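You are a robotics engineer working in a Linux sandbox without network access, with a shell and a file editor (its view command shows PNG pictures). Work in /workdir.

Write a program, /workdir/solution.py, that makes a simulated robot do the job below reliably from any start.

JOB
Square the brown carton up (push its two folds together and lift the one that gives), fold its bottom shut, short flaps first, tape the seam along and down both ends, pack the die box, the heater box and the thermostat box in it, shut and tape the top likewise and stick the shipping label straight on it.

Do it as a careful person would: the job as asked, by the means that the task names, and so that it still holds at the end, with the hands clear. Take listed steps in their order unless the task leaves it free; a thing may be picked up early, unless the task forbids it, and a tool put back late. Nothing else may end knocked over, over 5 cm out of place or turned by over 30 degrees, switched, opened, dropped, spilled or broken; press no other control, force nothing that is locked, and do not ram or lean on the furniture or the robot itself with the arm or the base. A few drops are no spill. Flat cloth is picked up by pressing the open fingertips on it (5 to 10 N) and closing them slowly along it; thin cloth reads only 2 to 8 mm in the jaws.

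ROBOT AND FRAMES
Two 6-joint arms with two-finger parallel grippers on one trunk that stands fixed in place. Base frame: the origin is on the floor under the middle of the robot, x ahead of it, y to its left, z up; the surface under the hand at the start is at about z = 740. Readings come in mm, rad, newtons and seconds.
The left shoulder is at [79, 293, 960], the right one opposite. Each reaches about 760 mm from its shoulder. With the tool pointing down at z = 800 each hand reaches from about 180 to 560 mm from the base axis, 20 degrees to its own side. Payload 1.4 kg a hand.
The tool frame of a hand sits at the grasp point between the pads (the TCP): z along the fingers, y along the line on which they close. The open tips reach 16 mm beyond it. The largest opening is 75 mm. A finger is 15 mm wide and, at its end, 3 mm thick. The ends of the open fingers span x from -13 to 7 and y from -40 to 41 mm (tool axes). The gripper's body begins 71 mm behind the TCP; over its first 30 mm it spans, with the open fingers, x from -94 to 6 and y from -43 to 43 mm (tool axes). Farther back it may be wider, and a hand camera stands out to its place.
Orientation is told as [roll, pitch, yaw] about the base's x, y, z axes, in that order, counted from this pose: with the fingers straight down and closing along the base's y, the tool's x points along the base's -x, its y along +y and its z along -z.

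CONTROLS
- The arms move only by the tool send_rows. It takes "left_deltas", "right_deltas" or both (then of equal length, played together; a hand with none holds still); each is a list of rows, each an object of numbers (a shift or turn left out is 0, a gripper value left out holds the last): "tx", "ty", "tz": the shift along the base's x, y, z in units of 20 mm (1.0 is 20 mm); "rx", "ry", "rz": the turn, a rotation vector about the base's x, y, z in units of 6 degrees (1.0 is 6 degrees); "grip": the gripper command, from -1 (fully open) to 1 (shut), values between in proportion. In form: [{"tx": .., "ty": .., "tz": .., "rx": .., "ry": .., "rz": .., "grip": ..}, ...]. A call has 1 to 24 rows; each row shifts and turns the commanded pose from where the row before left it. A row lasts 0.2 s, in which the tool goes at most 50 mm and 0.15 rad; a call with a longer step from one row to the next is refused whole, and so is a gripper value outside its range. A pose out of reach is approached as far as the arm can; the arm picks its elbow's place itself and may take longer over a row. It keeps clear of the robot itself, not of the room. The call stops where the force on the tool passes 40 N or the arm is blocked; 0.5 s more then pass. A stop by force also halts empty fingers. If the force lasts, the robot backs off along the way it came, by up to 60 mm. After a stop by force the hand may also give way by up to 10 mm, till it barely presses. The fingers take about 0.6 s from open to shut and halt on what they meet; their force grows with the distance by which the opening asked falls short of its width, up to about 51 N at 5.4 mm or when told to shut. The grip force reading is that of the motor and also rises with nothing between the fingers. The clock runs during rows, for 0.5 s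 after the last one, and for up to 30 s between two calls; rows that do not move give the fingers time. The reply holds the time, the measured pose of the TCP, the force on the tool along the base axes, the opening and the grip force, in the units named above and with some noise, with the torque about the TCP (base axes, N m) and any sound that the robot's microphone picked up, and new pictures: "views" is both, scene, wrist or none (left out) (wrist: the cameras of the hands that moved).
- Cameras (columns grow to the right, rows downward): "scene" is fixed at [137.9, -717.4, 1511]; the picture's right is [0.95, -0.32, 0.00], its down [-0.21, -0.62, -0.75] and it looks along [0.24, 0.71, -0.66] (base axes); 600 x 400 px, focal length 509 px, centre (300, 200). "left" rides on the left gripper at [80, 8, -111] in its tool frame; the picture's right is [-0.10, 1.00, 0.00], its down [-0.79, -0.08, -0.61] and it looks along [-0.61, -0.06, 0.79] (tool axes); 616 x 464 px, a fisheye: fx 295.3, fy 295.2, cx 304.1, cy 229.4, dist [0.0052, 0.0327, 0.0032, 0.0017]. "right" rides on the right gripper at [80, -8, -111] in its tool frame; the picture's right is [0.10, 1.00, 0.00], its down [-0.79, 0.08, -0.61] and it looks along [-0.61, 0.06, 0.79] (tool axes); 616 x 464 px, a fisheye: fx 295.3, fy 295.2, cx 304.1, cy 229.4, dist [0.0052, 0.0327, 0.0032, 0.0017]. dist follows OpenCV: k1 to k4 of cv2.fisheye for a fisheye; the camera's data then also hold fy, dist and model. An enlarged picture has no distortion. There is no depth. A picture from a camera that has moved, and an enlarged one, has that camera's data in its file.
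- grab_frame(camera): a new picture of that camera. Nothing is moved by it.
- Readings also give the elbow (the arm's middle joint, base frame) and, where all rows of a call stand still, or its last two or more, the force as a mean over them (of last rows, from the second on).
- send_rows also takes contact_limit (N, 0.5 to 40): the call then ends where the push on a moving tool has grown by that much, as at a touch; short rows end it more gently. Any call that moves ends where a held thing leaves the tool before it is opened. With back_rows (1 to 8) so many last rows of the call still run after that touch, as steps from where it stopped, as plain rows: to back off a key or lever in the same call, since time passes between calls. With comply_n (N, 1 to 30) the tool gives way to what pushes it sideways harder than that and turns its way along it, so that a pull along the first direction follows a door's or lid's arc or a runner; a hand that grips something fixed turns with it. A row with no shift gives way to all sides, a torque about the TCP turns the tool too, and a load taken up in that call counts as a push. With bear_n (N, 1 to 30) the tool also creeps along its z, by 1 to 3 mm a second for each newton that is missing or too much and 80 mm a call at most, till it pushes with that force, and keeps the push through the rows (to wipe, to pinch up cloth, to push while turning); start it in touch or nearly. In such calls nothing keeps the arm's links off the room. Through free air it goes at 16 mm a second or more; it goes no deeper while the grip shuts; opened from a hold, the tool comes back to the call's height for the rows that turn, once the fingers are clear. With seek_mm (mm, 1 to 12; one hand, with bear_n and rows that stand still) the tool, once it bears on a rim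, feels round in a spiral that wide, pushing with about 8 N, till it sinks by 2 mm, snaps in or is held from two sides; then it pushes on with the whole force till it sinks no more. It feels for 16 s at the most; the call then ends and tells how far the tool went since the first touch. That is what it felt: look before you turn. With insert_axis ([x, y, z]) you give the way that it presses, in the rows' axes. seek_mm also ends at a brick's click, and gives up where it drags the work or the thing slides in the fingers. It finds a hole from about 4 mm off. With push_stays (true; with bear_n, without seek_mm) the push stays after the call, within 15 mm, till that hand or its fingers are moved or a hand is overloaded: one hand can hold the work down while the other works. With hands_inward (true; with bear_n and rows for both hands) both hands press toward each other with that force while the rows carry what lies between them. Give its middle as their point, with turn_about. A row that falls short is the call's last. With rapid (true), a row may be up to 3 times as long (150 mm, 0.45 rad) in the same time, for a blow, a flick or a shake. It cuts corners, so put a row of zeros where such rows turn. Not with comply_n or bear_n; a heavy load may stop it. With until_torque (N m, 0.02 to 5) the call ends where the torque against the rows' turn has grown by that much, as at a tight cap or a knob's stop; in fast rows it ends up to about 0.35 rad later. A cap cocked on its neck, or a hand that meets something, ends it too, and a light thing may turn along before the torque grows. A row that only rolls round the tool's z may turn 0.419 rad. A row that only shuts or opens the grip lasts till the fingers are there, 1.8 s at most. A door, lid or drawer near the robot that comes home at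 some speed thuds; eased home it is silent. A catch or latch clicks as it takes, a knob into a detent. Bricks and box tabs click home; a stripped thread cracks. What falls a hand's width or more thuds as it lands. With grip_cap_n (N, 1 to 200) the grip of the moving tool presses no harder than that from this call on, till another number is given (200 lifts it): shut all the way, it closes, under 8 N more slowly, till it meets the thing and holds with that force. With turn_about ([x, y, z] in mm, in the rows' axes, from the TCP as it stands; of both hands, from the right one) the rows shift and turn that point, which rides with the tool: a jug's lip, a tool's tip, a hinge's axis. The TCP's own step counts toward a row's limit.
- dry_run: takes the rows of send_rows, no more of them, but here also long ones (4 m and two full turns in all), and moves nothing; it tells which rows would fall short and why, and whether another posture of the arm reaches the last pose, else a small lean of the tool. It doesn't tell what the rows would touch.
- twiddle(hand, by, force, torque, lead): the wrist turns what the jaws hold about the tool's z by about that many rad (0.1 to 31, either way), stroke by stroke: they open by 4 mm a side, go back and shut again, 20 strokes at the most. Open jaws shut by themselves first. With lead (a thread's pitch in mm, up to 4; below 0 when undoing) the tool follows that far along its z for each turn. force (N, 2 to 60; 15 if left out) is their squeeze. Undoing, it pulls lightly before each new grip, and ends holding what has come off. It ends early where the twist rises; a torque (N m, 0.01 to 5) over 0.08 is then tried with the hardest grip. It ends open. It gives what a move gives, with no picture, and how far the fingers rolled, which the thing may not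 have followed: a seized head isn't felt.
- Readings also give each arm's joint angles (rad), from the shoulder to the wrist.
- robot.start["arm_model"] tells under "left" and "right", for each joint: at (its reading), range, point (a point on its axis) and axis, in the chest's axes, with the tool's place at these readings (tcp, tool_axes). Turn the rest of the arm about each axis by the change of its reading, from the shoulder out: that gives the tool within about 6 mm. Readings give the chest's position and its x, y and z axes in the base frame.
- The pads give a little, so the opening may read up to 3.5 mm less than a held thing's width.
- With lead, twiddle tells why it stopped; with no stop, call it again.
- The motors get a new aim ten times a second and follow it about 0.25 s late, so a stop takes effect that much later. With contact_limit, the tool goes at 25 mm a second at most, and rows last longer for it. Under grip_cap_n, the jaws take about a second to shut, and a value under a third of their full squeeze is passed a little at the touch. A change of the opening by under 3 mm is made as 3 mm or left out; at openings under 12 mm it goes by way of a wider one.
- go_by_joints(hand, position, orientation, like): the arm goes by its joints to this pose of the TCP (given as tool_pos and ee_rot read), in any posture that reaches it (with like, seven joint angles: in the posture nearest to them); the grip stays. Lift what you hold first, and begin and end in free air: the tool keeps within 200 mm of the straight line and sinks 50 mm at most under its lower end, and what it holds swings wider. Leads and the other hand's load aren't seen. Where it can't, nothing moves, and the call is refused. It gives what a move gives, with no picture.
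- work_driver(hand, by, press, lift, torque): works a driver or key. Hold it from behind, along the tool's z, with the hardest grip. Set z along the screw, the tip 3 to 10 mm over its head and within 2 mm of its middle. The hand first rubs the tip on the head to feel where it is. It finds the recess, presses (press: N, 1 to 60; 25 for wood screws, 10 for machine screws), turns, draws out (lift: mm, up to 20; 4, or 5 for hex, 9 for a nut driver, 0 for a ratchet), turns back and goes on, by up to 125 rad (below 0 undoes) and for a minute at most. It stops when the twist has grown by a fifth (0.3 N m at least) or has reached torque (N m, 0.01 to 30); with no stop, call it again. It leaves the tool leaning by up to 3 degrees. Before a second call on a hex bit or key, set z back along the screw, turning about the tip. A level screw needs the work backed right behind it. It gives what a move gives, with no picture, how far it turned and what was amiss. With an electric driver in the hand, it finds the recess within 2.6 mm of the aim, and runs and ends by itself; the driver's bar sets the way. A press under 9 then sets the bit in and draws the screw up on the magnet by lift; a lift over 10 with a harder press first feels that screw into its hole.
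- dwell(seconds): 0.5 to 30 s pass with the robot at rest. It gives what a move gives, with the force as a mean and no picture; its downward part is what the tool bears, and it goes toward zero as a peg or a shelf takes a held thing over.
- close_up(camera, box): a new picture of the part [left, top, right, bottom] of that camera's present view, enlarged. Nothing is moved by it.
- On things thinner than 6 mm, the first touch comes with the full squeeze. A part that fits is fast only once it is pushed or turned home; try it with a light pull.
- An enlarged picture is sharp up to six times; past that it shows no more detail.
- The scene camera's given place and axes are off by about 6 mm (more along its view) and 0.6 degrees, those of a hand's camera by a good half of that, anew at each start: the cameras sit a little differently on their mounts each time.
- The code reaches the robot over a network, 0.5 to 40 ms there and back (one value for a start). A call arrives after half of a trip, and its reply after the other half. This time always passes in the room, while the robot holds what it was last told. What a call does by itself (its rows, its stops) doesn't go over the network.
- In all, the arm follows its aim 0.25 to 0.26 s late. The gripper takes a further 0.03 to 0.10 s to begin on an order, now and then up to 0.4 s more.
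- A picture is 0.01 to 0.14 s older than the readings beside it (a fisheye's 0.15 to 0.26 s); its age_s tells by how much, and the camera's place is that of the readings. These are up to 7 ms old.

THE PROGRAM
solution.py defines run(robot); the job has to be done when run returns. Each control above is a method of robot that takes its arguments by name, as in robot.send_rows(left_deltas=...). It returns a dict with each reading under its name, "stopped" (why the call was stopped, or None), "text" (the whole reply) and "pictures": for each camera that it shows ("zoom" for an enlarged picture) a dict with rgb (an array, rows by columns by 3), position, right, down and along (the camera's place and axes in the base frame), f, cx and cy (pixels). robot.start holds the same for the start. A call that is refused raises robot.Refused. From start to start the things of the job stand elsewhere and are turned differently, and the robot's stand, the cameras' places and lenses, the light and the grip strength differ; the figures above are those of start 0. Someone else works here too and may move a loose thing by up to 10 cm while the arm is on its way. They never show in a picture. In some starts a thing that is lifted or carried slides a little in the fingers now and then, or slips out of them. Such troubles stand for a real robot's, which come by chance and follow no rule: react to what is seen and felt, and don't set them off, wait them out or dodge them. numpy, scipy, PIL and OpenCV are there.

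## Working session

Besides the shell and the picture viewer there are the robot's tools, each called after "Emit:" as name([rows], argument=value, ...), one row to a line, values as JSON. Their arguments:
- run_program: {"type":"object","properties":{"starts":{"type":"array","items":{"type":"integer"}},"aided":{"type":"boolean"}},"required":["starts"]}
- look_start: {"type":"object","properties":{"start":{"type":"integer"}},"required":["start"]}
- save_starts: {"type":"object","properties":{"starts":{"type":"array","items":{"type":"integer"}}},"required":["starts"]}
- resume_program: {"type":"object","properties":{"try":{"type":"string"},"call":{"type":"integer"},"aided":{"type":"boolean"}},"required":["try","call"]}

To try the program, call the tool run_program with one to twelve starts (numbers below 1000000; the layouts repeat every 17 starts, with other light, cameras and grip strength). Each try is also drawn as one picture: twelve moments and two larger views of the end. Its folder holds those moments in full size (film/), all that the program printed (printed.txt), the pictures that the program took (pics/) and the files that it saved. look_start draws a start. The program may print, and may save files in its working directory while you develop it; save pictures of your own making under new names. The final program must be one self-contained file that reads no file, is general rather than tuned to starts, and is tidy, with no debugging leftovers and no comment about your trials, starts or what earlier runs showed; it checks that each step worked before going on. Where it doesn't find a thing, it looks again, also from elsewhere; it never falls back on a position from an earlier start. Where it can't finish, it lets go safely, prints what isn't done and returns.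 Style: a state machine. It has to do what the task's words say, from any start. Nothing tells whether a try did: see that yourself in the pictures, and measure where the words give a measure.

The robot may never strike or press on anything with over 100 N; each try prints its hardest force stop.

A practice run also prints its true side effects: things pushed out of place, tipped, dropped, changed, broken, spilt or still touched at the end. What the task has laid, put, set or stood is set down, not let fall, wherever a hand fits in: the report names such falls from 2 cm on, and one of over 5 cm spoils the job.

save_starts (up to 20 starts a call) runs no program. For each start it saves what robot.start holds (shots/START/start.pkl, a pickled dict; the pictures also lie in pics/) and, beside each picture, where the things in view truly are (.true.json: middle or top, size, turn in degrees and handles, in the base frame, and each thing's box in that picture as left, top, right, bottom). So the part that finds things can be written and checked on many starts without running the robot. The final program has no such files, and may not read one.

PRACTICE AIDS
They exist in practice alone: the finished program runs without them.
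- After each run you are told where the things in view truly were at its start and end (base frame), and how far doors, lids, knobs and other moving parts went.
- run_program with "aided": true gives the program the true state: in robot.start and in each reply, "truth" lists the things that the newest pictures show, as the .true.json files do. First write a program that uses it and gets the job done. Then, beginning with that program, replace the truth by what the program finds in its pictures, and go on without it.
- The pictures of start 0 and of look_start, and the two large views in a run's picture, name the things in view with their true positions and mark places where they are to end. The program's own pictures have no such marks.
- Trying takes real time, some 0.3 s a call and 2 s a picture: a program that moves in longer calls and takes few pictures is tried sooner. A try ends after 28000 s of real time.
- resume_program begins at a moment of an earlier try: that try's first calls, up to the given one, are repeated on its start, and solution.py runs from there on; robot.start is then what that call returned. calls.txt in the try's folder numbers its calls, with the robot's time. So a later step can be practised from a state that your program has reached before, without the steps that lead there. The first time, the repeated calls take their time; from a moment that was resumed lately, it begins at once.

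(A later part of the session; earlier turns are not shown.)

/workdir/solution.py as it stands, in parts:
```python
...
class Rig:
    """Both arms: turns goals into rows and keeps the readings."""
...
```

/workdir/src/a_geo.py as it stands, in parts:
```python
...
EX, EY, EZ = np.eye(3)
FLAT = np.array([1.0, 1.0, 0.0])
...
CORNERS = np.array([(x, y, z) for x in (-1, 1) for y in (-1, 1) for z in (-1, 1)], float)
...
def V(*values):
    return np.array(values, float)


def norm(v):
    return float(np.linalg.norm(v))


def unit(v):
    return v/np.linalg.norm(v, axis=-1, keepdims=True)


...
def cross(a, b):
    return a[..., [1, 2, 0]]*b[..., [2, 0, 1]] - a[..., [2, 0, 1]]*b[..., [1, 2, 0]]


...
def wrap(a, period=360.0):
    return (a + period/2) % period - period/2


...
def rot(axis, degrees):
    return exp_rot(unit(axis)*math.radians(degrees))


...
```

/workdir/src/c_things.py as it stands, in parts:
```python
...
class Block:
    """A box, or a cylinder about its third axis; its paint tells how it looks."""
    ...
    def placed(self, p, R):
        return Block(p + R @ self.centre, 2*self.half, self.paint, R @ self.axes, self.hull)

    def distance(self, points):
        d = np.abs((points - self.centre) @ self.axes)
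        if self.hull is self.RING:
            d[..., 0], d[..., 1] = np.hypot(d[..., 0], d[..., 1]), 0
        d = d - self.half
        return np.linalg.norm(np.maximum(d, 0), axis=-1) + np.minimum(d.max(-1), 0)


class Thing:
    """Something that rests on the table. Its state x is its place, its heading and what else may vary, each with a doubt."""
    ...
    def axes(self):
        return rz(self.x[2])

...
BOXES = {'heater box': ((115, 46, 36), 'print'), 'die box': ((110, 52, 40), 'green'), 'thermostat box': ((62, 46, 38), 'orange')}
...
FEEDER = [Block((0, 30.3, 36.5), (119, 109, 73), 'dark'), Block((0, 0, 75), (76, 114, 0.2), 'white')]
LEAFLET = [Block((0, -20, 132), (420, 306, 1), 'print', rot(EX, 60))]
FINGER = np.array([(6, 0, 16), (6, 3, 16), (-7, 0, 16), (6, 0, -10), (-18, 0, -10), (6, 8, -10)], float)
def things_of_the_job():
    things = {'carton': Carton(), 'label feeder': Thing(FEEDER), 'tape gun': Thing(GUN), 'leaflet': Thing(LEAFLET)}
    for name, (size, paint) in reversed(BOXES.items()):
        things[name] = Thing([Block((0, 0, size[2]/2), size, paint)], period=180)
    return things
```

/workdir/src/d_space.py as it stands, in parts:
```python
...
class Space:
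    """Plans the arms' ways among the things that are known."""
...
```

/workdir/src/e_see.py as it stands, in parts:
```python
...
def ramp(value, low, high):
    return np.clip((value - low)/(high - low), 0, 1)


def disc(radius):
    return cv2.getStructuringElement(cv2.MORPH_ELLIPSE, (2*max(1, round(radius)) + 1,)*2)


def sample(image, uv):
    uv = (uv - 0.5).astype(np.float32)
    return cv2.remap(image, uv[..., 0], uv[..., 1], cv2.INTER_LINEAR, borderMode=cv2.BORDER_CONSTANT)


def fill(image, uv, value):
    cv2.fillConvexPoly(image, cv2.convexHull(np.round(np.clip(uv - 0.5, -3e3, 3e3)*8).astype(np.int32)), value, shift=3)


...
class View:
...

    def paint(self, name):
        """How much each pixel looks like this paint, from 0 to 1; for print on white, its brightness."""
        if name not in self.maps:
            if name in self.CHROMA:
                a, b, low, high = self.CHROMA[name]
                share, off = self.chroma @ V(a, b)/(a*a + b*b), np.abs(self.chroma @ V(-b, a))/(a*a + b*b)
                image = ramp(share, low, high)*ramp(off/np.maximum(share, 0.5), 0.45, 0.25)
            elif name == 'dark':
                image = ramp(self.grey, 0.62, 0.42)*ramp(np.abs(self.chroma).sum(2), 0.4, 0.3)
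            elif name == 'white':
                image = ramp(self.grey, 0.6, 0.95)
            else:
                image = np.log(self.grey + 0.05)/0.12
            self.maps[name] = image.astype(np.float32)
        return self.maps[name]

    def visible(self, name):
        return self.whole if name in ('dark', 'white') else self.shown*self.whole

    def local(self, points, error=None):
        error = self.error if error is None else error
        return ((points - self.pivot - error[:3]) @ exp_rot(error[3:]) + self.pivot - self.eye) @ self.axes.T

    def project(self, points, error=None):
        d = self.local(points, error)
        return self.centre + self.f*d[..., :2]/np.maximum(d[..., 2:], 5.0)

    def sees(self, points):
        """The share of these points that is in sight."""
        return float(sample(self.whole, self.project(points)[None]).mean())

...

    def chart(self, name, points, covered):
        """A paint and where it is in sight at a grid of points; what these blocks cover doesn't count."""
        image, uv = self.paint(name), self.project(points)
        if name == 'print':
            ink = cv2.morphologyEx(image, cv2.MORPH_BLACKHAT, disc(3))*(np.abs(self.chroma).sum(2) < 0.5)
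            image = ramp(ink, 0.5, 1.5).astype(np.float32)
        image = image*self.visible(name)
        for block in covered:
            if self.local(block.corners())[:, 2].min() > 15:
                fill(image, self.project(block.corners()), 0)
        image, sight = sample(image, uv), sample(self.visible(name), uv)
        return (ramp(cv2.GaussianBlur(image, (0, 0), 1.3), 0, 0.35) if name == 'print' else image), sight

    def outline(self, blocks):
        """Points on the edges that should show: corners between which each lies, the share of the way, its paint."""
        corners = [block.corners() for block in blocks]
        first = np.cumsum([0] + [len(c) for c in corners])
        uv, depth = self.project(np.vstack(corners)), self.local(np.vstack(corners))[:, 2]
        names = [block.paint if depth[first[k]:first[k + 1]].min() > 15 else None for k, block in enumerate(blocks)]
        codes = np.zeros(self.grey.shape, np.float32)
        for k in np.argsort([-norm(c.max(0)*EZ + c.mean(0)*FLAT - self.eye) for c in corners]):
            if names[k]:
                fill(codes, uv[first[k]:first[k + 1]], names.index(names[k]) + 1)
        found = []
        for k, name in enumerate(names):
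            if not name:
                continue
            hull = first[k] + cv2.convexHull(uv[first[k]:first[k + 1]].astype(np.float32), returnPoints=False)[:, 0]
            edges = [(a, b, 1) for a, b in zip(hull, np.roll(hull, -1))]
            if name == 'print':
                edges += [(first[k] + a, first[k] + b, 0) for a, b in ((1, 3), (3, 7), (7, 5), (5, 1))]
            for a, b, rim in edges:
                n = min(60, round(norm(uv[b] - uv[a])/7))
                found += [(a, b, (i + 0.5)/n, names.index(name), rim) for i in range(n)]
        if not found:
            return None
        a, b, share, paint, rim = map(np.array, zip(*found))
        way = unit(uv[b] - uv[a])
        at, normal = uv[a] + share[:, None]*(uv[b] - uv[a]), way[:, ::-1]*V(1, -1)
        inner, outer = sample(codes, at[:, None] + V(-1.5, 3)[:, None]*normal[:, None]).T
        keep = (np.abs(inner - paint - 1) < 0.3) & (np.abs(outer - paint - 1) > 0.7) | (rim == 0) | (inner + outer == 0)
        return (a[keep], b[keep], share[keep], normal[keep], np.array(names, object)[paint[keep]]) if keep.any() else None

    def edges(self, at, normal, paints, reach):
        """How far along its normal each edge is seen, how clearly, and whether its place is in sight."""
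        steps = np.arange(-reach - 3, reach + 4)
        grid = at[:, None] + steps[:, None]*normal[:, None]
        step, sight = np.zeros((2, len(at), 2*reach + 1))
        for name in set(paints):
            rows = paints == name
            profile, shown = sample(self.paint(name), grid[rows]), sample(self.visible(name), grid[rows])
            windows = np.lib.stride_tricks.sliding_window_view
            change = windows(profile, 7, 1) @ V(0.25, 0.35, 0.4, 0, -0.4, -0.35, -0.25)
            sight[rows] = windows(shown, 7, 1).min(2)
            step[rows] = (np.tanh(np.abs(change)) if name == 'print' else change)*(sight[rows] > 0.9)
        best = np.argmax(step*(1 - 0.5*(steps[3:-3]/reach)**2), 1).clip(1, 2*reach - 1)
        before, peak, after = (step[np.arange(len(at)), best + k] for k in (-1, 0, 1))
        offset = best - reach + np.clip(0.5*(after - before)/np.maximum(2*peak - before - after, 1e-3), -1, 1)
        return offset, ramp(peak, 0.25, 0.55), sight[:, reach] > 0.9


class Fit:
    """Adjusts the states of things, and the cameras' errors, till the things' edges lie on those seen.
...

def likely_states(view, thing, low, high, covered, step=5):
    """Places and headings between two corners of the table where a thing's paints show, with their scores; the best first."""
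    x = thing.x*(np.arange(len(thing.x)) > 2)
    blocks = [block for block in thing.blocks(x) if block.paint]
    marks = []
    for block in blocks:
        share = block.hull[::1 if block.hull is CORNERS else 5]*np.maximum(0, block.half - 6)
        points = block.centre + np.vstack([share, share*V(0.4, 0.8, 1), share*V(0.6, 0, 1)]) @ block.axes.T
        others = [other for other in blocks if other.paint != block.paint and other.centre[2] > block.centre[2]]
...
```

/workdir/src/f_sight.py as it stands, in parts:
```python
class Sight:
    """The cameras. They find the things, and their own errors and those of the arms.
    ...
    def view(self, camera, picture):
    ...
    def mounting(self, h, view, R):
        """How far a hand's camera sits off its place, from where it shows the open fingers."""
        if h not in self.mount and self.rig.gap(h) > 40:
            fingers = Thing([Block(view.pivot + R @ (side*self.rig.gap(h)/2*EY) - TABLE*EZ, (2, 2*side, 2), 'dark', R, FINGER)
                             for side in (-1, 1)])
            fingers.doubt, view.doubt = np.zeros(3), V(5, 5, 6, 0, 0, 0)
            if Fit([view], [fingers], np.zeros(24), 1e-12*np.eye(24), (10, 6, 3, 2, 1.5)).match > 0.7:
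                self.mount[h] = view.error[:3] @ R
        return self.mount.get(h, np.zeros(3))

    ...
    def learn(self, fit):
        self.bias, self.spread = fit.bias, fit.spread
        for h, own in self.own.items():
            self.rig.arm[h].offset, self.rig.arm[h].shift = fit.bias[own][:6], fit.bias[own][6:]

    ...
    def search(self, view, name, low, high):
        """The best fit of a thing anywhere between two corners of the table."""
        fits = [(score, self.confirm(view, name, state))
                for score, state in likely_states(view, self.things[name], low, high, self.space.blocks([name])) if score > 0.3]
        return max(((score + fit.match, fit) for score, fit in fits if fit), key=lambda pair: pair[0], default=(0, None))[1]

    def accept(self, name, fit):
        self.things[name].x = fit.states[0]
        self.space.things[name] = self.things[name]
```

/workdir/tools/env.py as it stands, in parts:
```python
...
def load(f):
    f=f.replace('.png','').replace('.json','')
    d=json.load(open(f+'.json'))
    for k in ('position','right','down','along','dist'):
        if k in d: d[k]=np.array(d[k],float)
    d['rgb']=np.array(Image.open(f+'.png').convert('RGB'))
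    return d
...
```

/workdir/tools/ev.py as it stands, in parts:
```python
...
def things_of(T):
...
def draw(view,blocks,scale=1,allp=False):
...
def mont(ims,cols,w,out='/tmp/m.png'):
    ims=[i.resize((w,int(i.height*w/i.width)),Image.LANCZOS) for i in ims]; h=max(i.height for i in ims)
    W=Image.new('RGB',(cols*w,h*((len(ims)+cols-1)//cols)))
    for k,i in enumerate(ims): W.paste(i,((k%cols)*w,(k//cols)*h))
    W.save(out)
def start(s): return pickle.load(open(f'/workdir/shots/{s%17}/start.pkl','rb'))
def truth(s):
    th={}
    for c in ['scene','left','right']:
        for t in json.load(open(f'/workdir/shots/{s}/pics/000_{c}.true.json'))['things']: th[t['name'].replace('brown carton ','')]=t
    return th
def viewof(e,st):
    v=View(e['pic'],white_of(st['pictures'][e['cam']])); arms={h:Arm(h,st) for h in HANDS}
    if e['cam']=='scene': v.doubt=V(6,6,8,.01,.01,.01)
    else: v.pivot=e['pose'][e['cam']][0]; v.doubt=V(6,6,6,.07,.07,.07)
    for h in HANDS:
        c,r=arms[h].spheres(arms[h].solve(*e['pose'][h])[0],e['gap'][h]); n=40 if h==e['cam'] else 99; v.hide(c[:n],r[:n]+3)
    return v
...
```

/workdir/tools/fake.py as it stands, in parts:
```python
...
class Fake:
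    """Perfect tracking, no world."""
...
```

View /tmp/m.png

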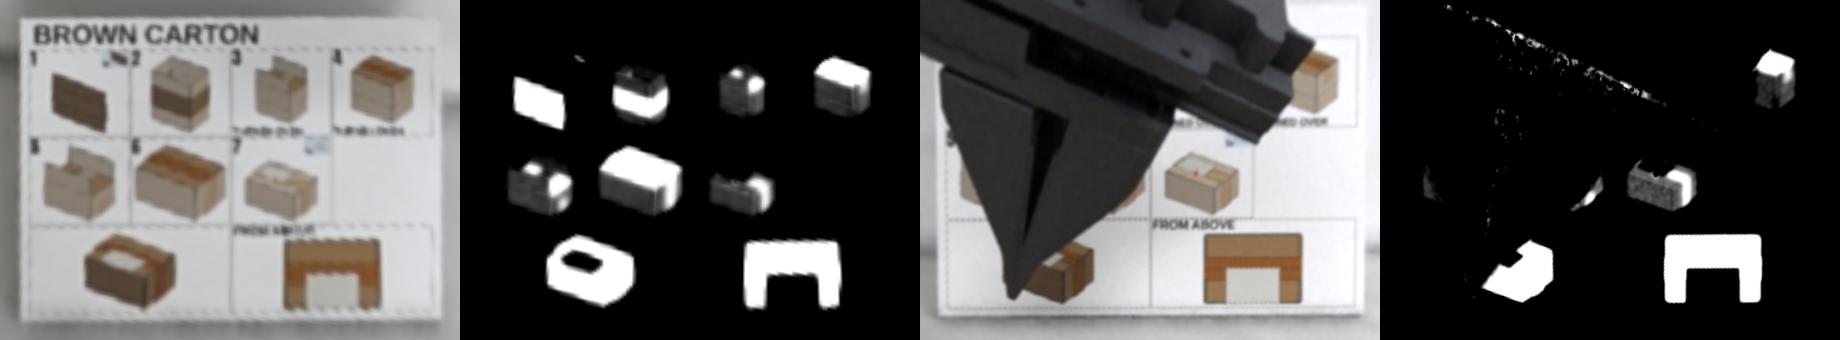

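```bash
cd /workdir
python3 - <<'E'
p='/workdir/src/c_things.py'; s=open(p).read()
s=s.replace("LEAFLET = [Block((0, -20, 132), (420, 306, 1), 'print', rot(EX, 60))]","""SHEET = [Block((0, 0, 0), (420, 306, 1)), Block((101, -95, 1), (97, 68, 1), 'card'),
         Block((-97, -101, 1), (92, 70, 1), 'card', hull=Block.RING), Block((-45, 0, 1), (84, 62, 1), 'card', hull=Block.RING)]
LEAFLET = [part.placed(V(0, -20, 132), rot(EX, 60)) for part in SHEET]""")
open(p,'w').write(s)
p='/workdir/src/e_see.py'; s=open(p).read()
a=s.index('def likely_states'); 
s=s[:a]+'''def marks_of(blocks):
    """For each paint of a shape: points that should show it (+1), and points round them that should not (-1)."""
    blocks, groups = [block for block in blocks if block.paint and block.half[:2].max() > 20], []
    for paint in dict.fromkeys(block.paint for block in blocks):
        own, inside = [block for block in blocks if block.paint == paint], []
        for block in own:
            share = block.hull[::1 if block.hull is CORNERS else 3]*np.maximum(0, block.half - 7)
            over = [other for other in blocks if other.paint != paint and other.centre[2] > block.centre[2]]
            inside += [p for p in block.centre + np.vstack([share, share*V(0.35, 0.8, 1), share*V(0.85, 0.2, 1)]) @ block.axes.T
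                       if all(other.distance(p*FLAT + other.centre*EZ) > 0 for other in over)]
        corners = np.vstack([block.corners() for block in own])
        rim = corners[cv2.convexHull(corners[:, :2].astype(np.float32), returnPoints=False)[:, 0]]
        around = [a + s*(b - a) + 16*unit(cross((b - a)*FLAT, EZ)) for a, b in zip(rim, np.roll(rim, -1, 0))
                  for s in np.linspace(0, 1, 2 + int(norm((b - a)*FLAT)/30))[:-1]]
        groups += [(paint, inside, 1), (paint, around, -1)]
    return groups


def likely_states(view, thing, low, high, covered, step=5):
    """States between two corners of the table in which a thing's paints show, with their scores; the best first."""
    x = thing.x*(np.arange(len(thing.x)) > 2)
    groups, charts = marks_of(thing.blocks(x)), {}
    pad = int(max(norm(p*FLAT) for _, points, _ in groups for p in points))//step + 2
    xs, ys = (np.arange(low[k]//step - pad, high[k]//step + pad + 1)*step for k in range(2))
    grid = np.stack(np.meshgrid(xs, ys, 0, indexing='ij'), -1)[:, :, 0]
    headings = np.arange(0, thing.period, 6 if pad > 25 else 12)
    scores = np.zeros((len(groups), len(headings), len(xs) - 2*pad, len(ys) - 2*pad), np.float32)
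    for (paint, points, sign), sums in zip(groups, scores):
        for p in points:
            key = paint, round(p[2]/10)*10
            if key not in charts:
                image, sight = view.chart(paint, grid + key[1]*EZ, covered)
                charts[key] = image - 0.5*sight
            shifts = pad + np.round((p[0] + 1j*p[1])*np.exp(1j*np.radians(headings))/step).view(float).reshape(-1, 2).astype(int)
            for total, (i, j) in zip(sums, shifts):
                total += charts[key][i:i + total.shape[0], j:j + total.shape[1]]
        sums *= sign/len(points)
    scores, found = scores.mean(0) + scores.min(0), []
    for _ in range(4):
        k, i, j = np.unravel_index(np.argmax(scores), scores.shape)
        found.append((float(scores[k, i, j]), np.concatenate([[xs[pad + i], ys[pad + j], headings[k]], x[3:]])))
        scores[np.abs(wrap(headings - headings[k], thing.period)) < 25, max(0, i - 6):i + 7, max(0, j - 6):j + 7] = -1
    return found


'''
s=s.replace("""            ink = cv2.morphologyEx(image, cv2.MORPH_BLACKHAT, disc(3))*(np.abs(self.chroma).sum(2) < 0.5)
            image = ramp(ink, 0.5, 1.5).astype(np.float32)""","""            pale = cv2.erode((np.abs(cv2.blur(self.chroma, (5, 5))).sum(2) < 0.22).astype(np.float32), disc(3))
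            image = ramp(cv2.morphologyEx(image, cv2.MORPH_BLACKHAT, disc(4)), 1, 2.5)*pale""")
s=s.replace("(0, 0), 1.3), 0, 0.35)","(0, 0), 1.3), 0, 0.25)")
open(p,'w').write(s)
p='/workdir/src/f_sight.py'; s=open(p).read()
s=s.replace("if score > 0.3]","if score > 0.2]")
s=s.replace(".match > 0.7:\n                self.mount",".match > 0.55:\n                self.mount")
open(p,'w').write(s)
E
cat > /tmp/a.py <<'E'
exec(open('/workdir/tools/ev.py').read()); exec(open('/workdir/tools/fake.py').read())
from multiprocessing import Pool
cv2.setNumThreads(1)
def job(s):
    rig=Rig(Fake(s)); sp=Space(rig); S=Sight(rig,sp); T=things_of(truth(s)); o=f'{s:2d} '; t0=time.time()
    for cam in ('scene','left'):
      v=S.wide if cam=='scene' else S.view(cam,rig.now['pictures'][cam])
      if cam!='scene':
        K=[t for n,t in sp.things.items() if n!='leaflet']; f=Fit([v],K,S.bias,S.spread,(35,25,15,8,5,3),trust=3); o+=f'\n   L m{f.match:.2f}'; S.learn(f)
      for n,th in S.things.items():
        if n in sp.things or (n[0]=='h' and cam=='scene'): continue
        c=likely_states(v,th,*S.REGION,sp.blocks([n])); f=S.search(v,n,*S.REGION)
        vis=v.sees(T[n].corners()) if n in T else -1
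        if f or cam!='scene' or n[0]=='l': o+=f'| {n[:4]} v{vis:.1f} c{c[0][0]:.2f} '
        if f:
            S.accept(n,f); o+=f'm{f.match:.2f} '
            o+=f'e{norm((th.x-T[n].x)[:2]):.0f},{wrap(th.x[2]-T[n].x[2],180 if n=="carton" else th.period):.0f} ' if n in T else f'{th.x.round()}'
    return o+f" {S.mount.get('left')}"
for o in Pool(4).map(job,range(17)): print(o)
E
OMP_NUM_THREADS=1 python3 /tmp/a.py
```

```text
 0 | cart v1.0 c0.85 m0.94 e4,-1 | labe v0.2 c0.14 | leaf v-1.0 c0.72 | ther v0.9 c0.73 m1.00 e13,2 | die  v0.9 c0.76 m1.00 e12,-1 
   L m0.98| labe v0.9 c0.36 m0.99 e2,-0 | tape v0.5 c0.16 | leaf v-1.0 c0.43 | heat v0.5 c0.32 m0.88 e29,37  [-1.4  2.6 -0.6]
 1 | cart v1.0 c0.88 m0.98 e13,0 | labe v0.8 c0.36 m0.85 e9,0 | tape v-1.0 c0.73 m0.87 [ 542. -507.    8.]| leaf v-1.0 c0.75 | ther v0.6 c0.59 m1.00 e20,14 
   L m0.85| leaf v-1.0 c0.23 | die  v1.0 c0.84 m0.94 e10,0 | heat v1.0 c0.45 m0.85 e6,1  None
 2 | cart v0.7 c0.57 m1.00 e12,0 | labe v0.4 c0.24 | tape v1.0 c0.62 m0.79 e27,-0 | leaf v-1.0 c0.82 | die  v1.0 c0.54 m1.00 e14,1 
   L m0.90| labe v0.7 c0.35 m0.87 e8,3 | leaf v-1.0 c0.41 | ther v1.0 c0.87 m1.00 e3,2 | heat v1.0 c0.39  None
 3 | labe v0.5 c0.39 m1.00 e7,1 | tape v1.0 c0.56 m0.91 e10,0 | leaf v-1.0 c0.82 | ther v0.5 c0.62 m1.00 e9,1 | die  v1.0 c0.80 m1.00 e10,0 
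   L m0.94| cart v0.7 c0.63 | leaf v-1.0 c0.58 | heat v0.8 c0.45 m0.82 e14,1  [ 2.1  0.8 -2.3]
 4 | cart v0.7 c0.71 m0.90 e7,-1 | labe v1.0 c0.43 m0.96 e14,-0 | tape v0.9 c0.60 m0.89 e13,-0 | leaf v-1.0 c0.68 | ther v0.8 c0.71 m1.00 e14,-2 | die  v0.6 c0.49 m1.00 e14,-0 
   L m0.89| leaf v-1.0 c0.31 | heat v1.0 c0.30  [ 1.5 -0.6 -0.6]
 5 | cart v0.5 c0.45 m0.96 e2,0 | labe v0.2 c0.18 | tape v-1.0 c0.59 m0.90 [ 408. -544.   15.]| leaf v-1.0 c0.68 | ther v1.0 c0.93 m1.00 e6,1 | die  v1.0 c0.91 m1.00 e5,-1 
   L m0.89| labe v0.9 c0.42 m0.92 e1,1 | leaf v-1.0 c0.31 | heat v0.8 c0.55 m1.00 e1,1  [-6.4  1.  -1.5]
 6 | cart v0.9 c0.85 m0.93 e11,-0 | labe v1.0 c0.44 m0.94 e8,0 | tape v-1.0 c0.76 m0.83 [ 523. -355.   23.]| leaf v-1.0 c0.75 | ther v1.0 c0.97 m1.00 e9,1 | die  v0.6 c0.48 m0.92 e9,-1 
   L m0.92| leaf v-1.0 c0.27 | heat v0.9 c0.47 m0.77 e13,-1  [ 1.4 -0.5 -3.8]
 7 | cart v0.8 c0.74 m0.96 e3,0 | labe v0.5 c0.27 m0.93 e12,1 | tape v-1.0 c0.69 m0.82 [ 390. -502.   13.]| leaf v1.0 c0.70 | ther v0.6 c0.69 m1.00 e7,1 
   L m0.99| leaf v0.7 c0.47 | die  v1.0 c0.74 m1.00 e3,-1 | heat v0.5 c0.23 m0.72 e83,7  [-0.6  0.5 -6. ]
 8 | cart v0.8 c0.78 m0.92 e8,-1 | labe v1.0 c0.47 m0.89 e16,-0 | tape v-1.0 c0.72 m0.83 [ 533. -569.   26.]| leaf v-1.0 c0.73 | ther v1.0 c0.89 m1.00 e14,1 
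   L m0.87| leaf v-1.0 c0.23 | die  v1.0 c0.85 m1.00 e12,-0 | heat v1.0 c0.41 m0.81 e15,9  [ 1.5 -0.4  2.3]
 9 | cart v0.5 c0.52 m0.95 e14,0 | labe v0.5 c0.34 m0.89 e17,0 | tape v-1.0 c0.65 m0.87 [ 405. -535.   30.]| leaf v0.9 c0.66 | ther v0.8 c0.51 m1.00 e11,0 | die  v1.0 c0.72 m1.00 e13,-1 
   L m0.85| leaf v0.4 c0.51 | heat v1.0 c0.29 m0.85 e27,-2  [-2.7 -0.4 -0.3]
10 | cart v1.0 c0.93 m0.97 e6,0 | labe v0.2 c0.25 | tape v1.0 c0.65 m0.83 e4,-0 | leaf v-1.0 c0.69 | die  v0.6 c0.50 m1.00 e2,-1 
   L m0.96| labe v0.7 c0.25 m0.91 e4,1 | leaf v-1.0 c0.44 | ther v1.0 c0.86 m1.00 e2,1 | heat v1.0 c0.45 m0.85 e8,0  [-0.2  1.3  2.3]
11 | labe v0.8 c0.28 m0.83 e20,1 | leaf v0.7 c0.52 | ther v1.0 c0.83 m1.00 e26,0 
   L m0.95| cart v0.8 c0.69 m0.98 e19,-0 | tape v0.0 c0.10 | leaf v0.6 c0.38 | die  v0.2 c0.31 | heat v1.0 c0.51 m0.86 e28,1  [ 3.6 -1.4 -5.8]
12 | cart v1.0 c0.99 m0.98 e6,-0 | labe v1.0 c0.58 m0.78 e9,-1 | leaf v-1.0 c0.72 | ther v0.4 c0.45 m1.00 e13,87 | die  v1.0 c0.78 m1.00 e7,-0 
   L m0.93| tape v-1.0 c0.12 | leaf v-1.0 c0.33 | heat v1.0 c0.39 m0.98 e2,-1  [-2.5  0.1  4.4]
13 | cart v0.7 c0.66 m0.92 e11,0 | labe v1.0 c0.44 m1.00 e12,-0 | tape v-1.0 c0.62 m0.82 [ 532. -489.   18.]| leaf v-1.0 c0.75 | ther v1.0 c0.91 m1.00 e9,2 | die  v0.6 c0.54 m1.00 e12,0 
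   L m0.92| leaf v-1.0 c0.17 | heat v1.0 c0.27 m0.90 e9,-0  [-0.5 -0.5  6.6]
14 | cart v0.7 c0.69 m0.97 e15,1 | labe v0.7 c0.21 | tape v-1.0 c0.57 m0.88 [ 477. -453.    7.]| leaf v1.0 c0.70 | ther v0.5 c0.63 m1.00 e17,-1 | die  v0.6 c0.51 m1.00 e11,-0 
   L m0.93| labe v1.0 c0.49 m0.98 e10,0 | leaf v0.0 c0.20 | heat v0.9 c0.62 m0.76 e20,-0  [-3.8  3.1  1.2]
15 | cart v1.0 c0.75 m0.93 e8,0 | labe v0.6 c0.28 m0.88 e9,0 | leaf v-1.0 c0.76 | die  v0.5 c0.56 m1.00 e10,-1 
   L m0.85| tape v-1.0 c0.11 | leaf v-1.0 c0.43 | ther v1.0 c0.93 m1.00 e6,-0 | heat v1.0 c0.38 m0.99 e6,0  [2.5 2.4 1.6]
16 | cart v1.0 c0.96 m0.94 e13,1 | labe v0.4 c0.24 m1.00 e23,1 | leaf v-1.0 c0.70 | ther v1.0 c0.88 m1.00 e16,-6 | die  v1.0 c0.67 m1.00 e9,0 
   L m0.99| tape v-1.0 c0.10 | leaf v-1.0 c0.38 | heat v1.0 c0.30 m0.99 e10,-1  [0.  0.4 3. ]
```

```bash
cd /workdir; cat > /tmp/b.py <<'E'
exec(open('/workdir/tools/ev.py').read())
from multiprocessing import Pool
cv2.setNumThreads(1)
def job(s):
    d=pickle.load(open(f'runs/059_start{s}/log.pkl','rb')); st=start(s); th=things_of(d['T']); o=f'{s}: '; ims=[]
    for e in d['log']:
        if not (e['cam']=='left' or e['tag'] in('boxes','park') and e['cam']=='scene'): continue
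        v=viewof(e,st); fixed=[t for n,t in things_of(d['T']).items() if n not in('leaflet',)]
        for t in fixed: t.doubt=t.doubt*0
        if Fit([v],fixed,Z,I,reach=(35,25,15,8,5,3,3)).match<0.7: continue
        v.gain[:,:6]=np.eye(6); B=np.concatenate([v.error,np.zeros(18)]); v.doubt=v.doubt*0.1; T=th['heater box']; vis=v.sees(T.corners())
        cov=[b for n,t in th.items() if n!='heater box' for b in t.blocks()]
        res=[]
        for sc,x in likely_states(v,T,V(150,-700),V(900,480),cov):
            if sc<0.15: continue
            f=Fit([v],[T],B,I*1e-12,(12,8,5,3,3),[x]); res.append((sc+2*f.match,sc,f.match,f.sight,f.states[0]))
        if res:
            r=max(res,key=lambda r:r[0]); er=norm((r[4]-T.x)[:2]); ea=wrap(r[4][2]-T.x[2],180); bad=er>4 or abs(ea)>3
            o+=f"| {e['tag'][::4]} v{vis:.1f} c{r[1]:.2f} m{r[2]:.2f} s{r[3]:.1f}"+(f' BAD{er:.0f},{ea:.0f}' if bad else '')+' '
            v.error=B[:6]
            if bad and vis>0.8 and r[2]>0.7:
                u=v.project(T.place+20*EZ); ims.append(draw(v,T.blocks(r[4]),2).crop((u[0]*2-200,u[1]*2-150,u[0]*2+200,u[1]*2+150)))
        elif vis>0.8: o+=f"| {e['tag']} MISS "
    return o,ims
R=Pool(4).map(job,(9,2,0,11,12,15))
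for o,_ in R: print(o)
ims=[i for _,l in R for i in l]
if ims: mont(ims[:8],4,400)
E
python3 - <<'E'
p='/workdir/src/e_see.py'; s=open(p).read()
s=s.replace("""                image = np.log(self.grey + 0.05)/0.12
""","""                image = np.log(cv2.morphologyEx(self.grey, cv2.MORPH_CLOSE, disc(4)) + 0.05)/0.12
""").replace("ramp(cv2.morphologyEx(image, cv2.MORPH_BLACKHAT, disc(4)), 1, 2.5)*pale","ramp(image - np.log(self.grey + 0.05)/0.12, 1, 2.5)*pale")
s=s.replace("for print on white, its brightness.","for print on white, the brightness of its ground.")
open(p,'w').write(s)
E
OMP_NUM_THREADS=1 python3 /tmp/b.py
```

```text
9: | p v1.0 c0.59 m0.54 s1.0 BAD24,-0 | bs v1.0 c0.46 m0.68 s0.8 BAD22,-0 | p v0.0 c0.20 m0.81 s0.5 BAD514,54 | l0 v0.5 c0.27 m0.60 s0.2 BAD21,41 | l1 v0.0 c0.16 m0.86 s0.3 BAD401,-52 | l2 v0.0 c0.17 m0.57 s0.2 BAD241,54 | l3 v0.0 c0.17 m1.00 s0.2 BAD254,32 | l4 v0.0 c0.17 m0.32 s0.5 BAD298,39 | l5 v1.0 c0.19 m0.60 s0.2 BAD245,39 | l6 v0.5 c0.26 m0.71 s0.5 BAD15,-19 | l7 v0.0 c0.17 m0.71 s0.2 BAD223,31 
2: | p v0.5 c0.18 m1.00 s0.0 BAD893,40 | bs v0.5 c0.25 m0.72 s0.6 BAD9,-0 | p v1.0 c0.23 m0.68 s1.0 BAD20,11 | l0 v0.5 c0.38 m0.84 s0.6 | l1 v0.5 c0.35 m0.78 s0.8 BAD815,-68 | l3 v0.0 c0.21 m0.55 s0.7 BAD877,27 | l5 v1.0 c0.33 m0.57 s1.0 BAD6,-15 | l6 v0.5 c0.24 m0.76 s0.2 BAD64,-1 | l7 v0.0 c0.16 m0.36 s0.1 BAD476,-43 
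0: | p v1.0 c0.62 m0.81 s0.8 | bs v1.0 c0.53 m0.89 s0.8 | p v0.5 c0.28 m1.00 s0.3 | l0 v0.0 c0.18 m0.67 s0.0 BAD853,-52 | l1 v0.2 c0.16 m1.00 s0.1 BAD402,61 | l2 v0.0 c0.25 m0.68 s0.5 BAD472,-7 | l4 v0.0 c0.16 m0.00 s0.1 BAD385,71 | l5 v0.5 c0.32 m0.86 s0.2 BAD28,-2 | l7 v0.0 c0.17 m1.00 s0.1 BAD532,-61 
11: | p v1.0 c0.32 m0.85 s1.0 | bs v1.0 c0.42 m0.69 s0.9 BAD13,0 | p v0.0 c0.16 m0.44 s0.6 BAD289,-2 | l0 v0.5 c0.54 m0.81 s0.7 | l1 v0.0 c0.21 m0.90 s0.3 BAD162,-15 | l4 v0.0 c0.16 m0.10 s0.2 BAD452,80 | l5 v1.0 c0.50 m0.96 s1.0 | l6 v0.5 c0.48 m1.00 s0.6 
12: | p v1.0 c0.50 m0.70 s1.0 | bs v1.0 c0.43 m0.78 s1.0 | p v1.0 c0.38 m0.89 s1.0 | l0 v0.5 c0.26 m0.74 s0.3 BAD32,81 | l1 v0.0 c0.17 m0.82 s0.5 BAD978,-56 | l3 v0.0 c0.34 m0.52 s0.9 BAD1001,-50 | l4 v0.0 c0.18 m0.59 s1.0 BAD747,-63 | l5 v1.0 c0.49 m0.46 s1.0 BAD11,-23 | l6 v0.5 c0.33 m0.94 s0.3 | l7 v0.0 c0.25 m0.57 s0.2 BAD974,-30 
15: | p v0.8 c0.30 m0.73 s0.5 BAD37,-2 | bs v0.8 c0.37 m0.70 s0.5 BAD38,1 | p v1.0 c0.39 m0.99 s0.9 | l0 v0.2 c0.32 m0.29 s0.2 BAD1044,15 | l1 v0.0 c0.21 m0.93 s0.3 BAD291,75 | l4 v0.0 c0.17 m0.40 s0.3 BAD596,38 | l5 v1.0 c0.27 m0.72 s1.0 | l6 v0.2 c0.19 m1.00 s0.1 BAD797,12 | l7 v0.0 c0.24 m0.40 s0.2 BAD727,15 
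```

```bash
cd /workdir; python3 - <<'E'
s=open('/tmp/b.py').read()
s=s.replace("if bad and vis>0.8 and r[2]>0.7:","if bad and vis>0.7 and er<60:")
s=s.replace("ims.append(draw(v,T.blocks(r[4]),2).crop((u[0]*2-200,u[1]*2-150,u[0]*2+200,u[1]*2+150)))","w=v.f*110/v.local(T.place)[2]*2; bx=(u[0]*2-w,u[1]*2-w*.75,u[0]*2+w,u[1]*2+w*.75); ims.append(draw(v,T.blocks(r[4]),2).crop(bx)); g=v.paint('print'); ims.append(Image.fromarray(np.clip(190+g*20,0,255).astype(np.uint8)).resize((g.shape[1]*2,g.shape[0]*2)).crop(bx))")
s=s.replace("mont(ims[:8],4,400)","mont(ims[:18],6,300)").replace("for o,_ in R: print(o)","")
open('/tmp/b.py','w').write(s)
E
OMP_NUM_THREADS=1 python3 /tmp/b.py
```

```text
(no output)
```

View /tmp/m.png

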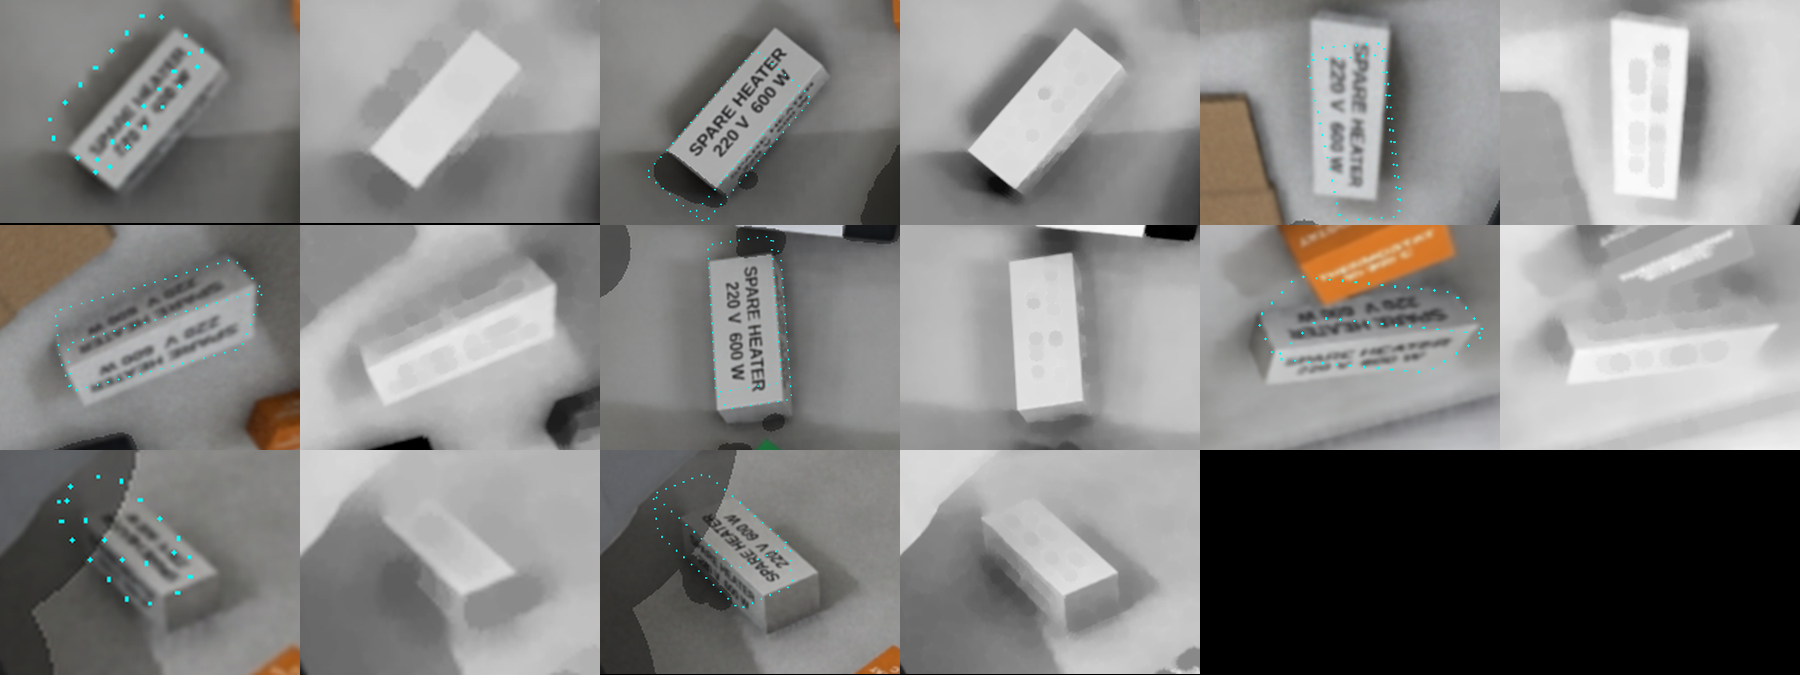

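```bash
cd /workdir; python3 - <<'E'
p='/workdir/src/e_see.py'; s=open(p).read()
a=s.index("    def paint(self, name):"); b=s.index("    def local(self")
s=s[:a]+'''    def paint(self, name):
        """How much each pixel looks like this paint, from 0 to 1; pale is the brightness with the print taken out."""
        if name not in self.maps:
            if name in self.CHROMA:
                a, b, low, high = self.CHROMA[name]
                share, off = self.chroma @ V(a, b)/(a*a + b*b), np.abs(self.chroma @ V(-b, a))/(a*a + b*b)
                image = ramp(share, low, high)*ramp(off/np.maximum(share, 0.5), 0.45, 0.25)
            elif name == 'dark':
                image = ramp(self.grey, 0.62, 0.42)*ramp(np.abs(self.chroma).sum(2), 0.4, 0.3)
            elif name == 'white':
                image = ramp(self.grey, 0.6, 0.95)
            elif name == 'pale':
                image = np.log(cv2.morphologyEx(self.grey, cv2.MORPH_CLOSE, disc(4)) + 0.05)/0.1
            else:
                colourless = cv2.erode((np.abs(cv2.blur(self.chroma, (5, 5))).sum(2) < 0.22).astype(np.float32), disc(3))
                image = ramp(self.paint('pale') - np.log(self.grey + 0.05)/0.1, 0.8, 2.5)*colourless
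            self.maps[name] = image.astype(np.float32)
        return self.maps[name]

    def visible(self, name):
        return self.shown*self.whole if name in self.CHROMA else self.whole

'''+s[b:]
a=s.index("    def chart(self"); b=s.index("    def outline(self")
s=s[:a]+'''    def chart(self, name, points, covered):
        """Whether a paint shows (0.5) or not (-0.5) at a grid of points; it doesn't on these blocks."""
        uv, bare = self.project(points), np.ones_like(self.whole)
        for block in covered:
            if self.local(block.corners())[:, 2].min() > 15:
                fill(bare, self.project(block.corners()), 0)
        image = sample(self.paint(name), uv)
        if name == 'pale':
            image = ramp(image - cv2.GaussianBlur(image, (0, 0), 2.5), -0.3, 0.4)
        elif name == 'ink':
            image = ramp(cv2.GaussianBlur(image, (0, 0), 1.1), 0, 0.25)
        return (image*sample(bare, uv) - 0.5)*sample(self.visible(name), uv)

'''+s[b:]
s=s.replace("names = [block.paint if depth[first[k]:first[k + 1]].min() > 15 else None for k, block in enumerate(blocks)]","names = [block.paint != 'ink' and depth[first[k]:first[k + 1]].min() > 15 and block.paint for k, block in enumerate(blocks)]")
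a=s.index("            edges = [(a, b, 1)"); b=s.index("        if not found:")
s=s[:a]+'''            for a, b in zip(hull, np.roll(hull, -1)):
                n = min(60, round(norm(uv[b] - uv[a])/7))
                found += [(a, b, (i + 0.5)/n, names.index(name)) for i in range(n)]
'''+s[b:]
s=s.replace("a, b, share, paint, rim = map","a, b, share, paint = map").replace(" | (rim == 0)","")
s=s.replace("(np.tanh(np.abs(change)) if name == 'print' else change)","(np.tanh(change) if name == 'pale' else change)")
s=s.replace("a + s*(b - a) + 16*unit(","a + s*(b - a) + (5 + 0.06*norm(a*FLAT))*unit(")
s=s.replace("np.maximum(0, block.half - 7)","np.maximum(0, block.half - 3 - 0.05*block.half.max())")
s=s.replace("if other.paint != paint and other.centre[2]","if other.paint not in (paint, 'ink') and other.centre[2]")
s=s.replace("        groups += [(paint, inside, 1), (paint, around, -1)]","        groups += [(paint, inside, 1)] + [(paint, around, -1)]*(paint != 'ink')")
s=s.replace("""                image, sight = view.chart(paint, grid + key[1]*EZ, covered)
                charts[key] = image - 0.5*sight""","""                charts[key] = view.chart(paint, grid + key[1]*EZ, covered)""")
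s=s.replace("key = paint, round(p[2]/10)*10","key = paint, round(p[2]/6)*6")
open(p,'w').write(s)
p='/workdir/src/c_things.py'; s=open(p).read()
a=s.index("BOXES = "); b=s.index("GUN = ")
s=s[:a]+'''BOXES = {'heater box': [Block((0, 0, 18), (115, 46, 36)), Block((0, 0, 36), (115, 46, 0.1), 'pale'),
                        Block((0, 0, 36), (96, 30, 0.1), 'ink')],
         'die box': [Block((0, 0, 20), (110, 52, 40), 'green')], 'thermostat box': [Block((0, 0, 19), (62, 46, 38), 'orange')]}
'''+s[b:]
s=s.replace("""    for name, (size, paint) in reversed(BOXES.items()):
        things[name] = Thing([Block((0, 0, size[2]/2), size, paint)], period=180)
    return things""","""    return things | {name: Thing(parts, period=180) for name, parts in reversed(BOXES.items())}""")
open(p,'w').write(s)
s=open('/tmp/b.py').read().replace("g=v.paint('print')","g=v.paint('pale')").replace("if ims: mont","for o,_ in R: print(o)\nif ims: mont")
open('/tmp/b.py','w').write(s)
E
OMP_NUM_THREADS=1 python3 /tmp/b.py
```

```text
9: | p v1.0 c0.86 m1.00 s1.0 | bs v1.0 c0.76 m1.00 s1.0 | l0 v0.5 c0.41 m1.00 s0.4 | l2 v0.0 c0.16 m0.00 s0.9 BAD481,-40 | l5 v1.0 c0.71 m1.00 s1.0 | l6 v0.5 c0.27 m1.00 s0.3 | l7 v0.0 c0.15 m0.53 s0.8 BAD476,-46 
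2: | p v0.5 c0.42 m1.00 s0.7 | bs v0.5 c0.52 m1.00 s0.7 | p v1.0 c0.79 m1.00 s1.0 | l0 v0.5 c0.61 m1.00 s0.7 | l1 v0.4 c0.54 m0.35 s1.0 BAD788,-60 | l3 v0.0 c0.46 m0.44 s1.0 BAD865,-68 | l5 v1.0 c0.71 m1.00 s1.0 | l6 v0.5 c0.44 m0.89 s0.3 BAD54,-1 
0: | p v1.0 c0.85 m1.00 s1.0 | bs v1.0 c0.69 m1.00 s1.0 | p v0.5 c0.35 m1.00 s0.4 | l0 v0.0 c0.16 m0.55 s0.7 BAD420,-20 | l2 v0.0 c0.37 m0.42 s1.0 BAD500,51 | l4 v0.0 c0.17 m0.71 s0.5 BAD748,10 | l5 v0.5 c0.47 m1.00 s0.4 | l6 v0.2 c0.16 m0.67 s0.6 BAD643,-12 | l7 v0.0 c0.25 m0.50 s1.0 BAD463,65 
11: | p v1.0 c0.87 m1.00 s1.0 | bs v1.0 c0.85 m1.00 s1.0 | p v0.0 c0.19 m0.40 s0.5 BAD867,87 | l0 v0.6 c0.71 m1.00 s0.7 | l5 v1.0 c0.86 m1.00 s1.0 | l6 v0.5 c0.60 m1.00 s0.6 | l7 v0.0 c0.28 m0.00 s0.4 BAD918,-75 
12: | p v1.0 c0.74 m1.00 s1.0 | bs v1.0 c0.83 m1.00 s1.0 | p v1.0 c0.84 m1.00 s1.0 | l0 v0.5 c0.35 m1.00 s0.3 | l1 v0.0 c0.17 m0.61 s1.0 BAD838,33 | l3 v0.0 c0.43 m0.63 s1.0 BAD1043,-57 | l4 v0.0 c0.25 m0.50 s1.0 BAD772,78 | l5 v1.0 c0.73 m0.83 s1.0 | l6 v0.5 c0.44 m1.00 s0.3 | l7 v0.0 c0.27 m0.21 s1.0 BAD524,-76 
15: | p v0.8 c0.65 m1.00 s0.7 | bs v0.8 c0.65 m1.00 s0.8 | p v1.0 c0.76 m1.00 s1.0 | l1 v0.0 c0.16 m0.68 s1.0 BAD856,50 | l3 v0.0 c0.47 m0.41 s1.0 BAD1042,-9 | l4 v0.0 c0.21 m0.46 s0.8 BAD1030,89 | l5 v1.0 c0.64 m0.71 s1.0 
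```

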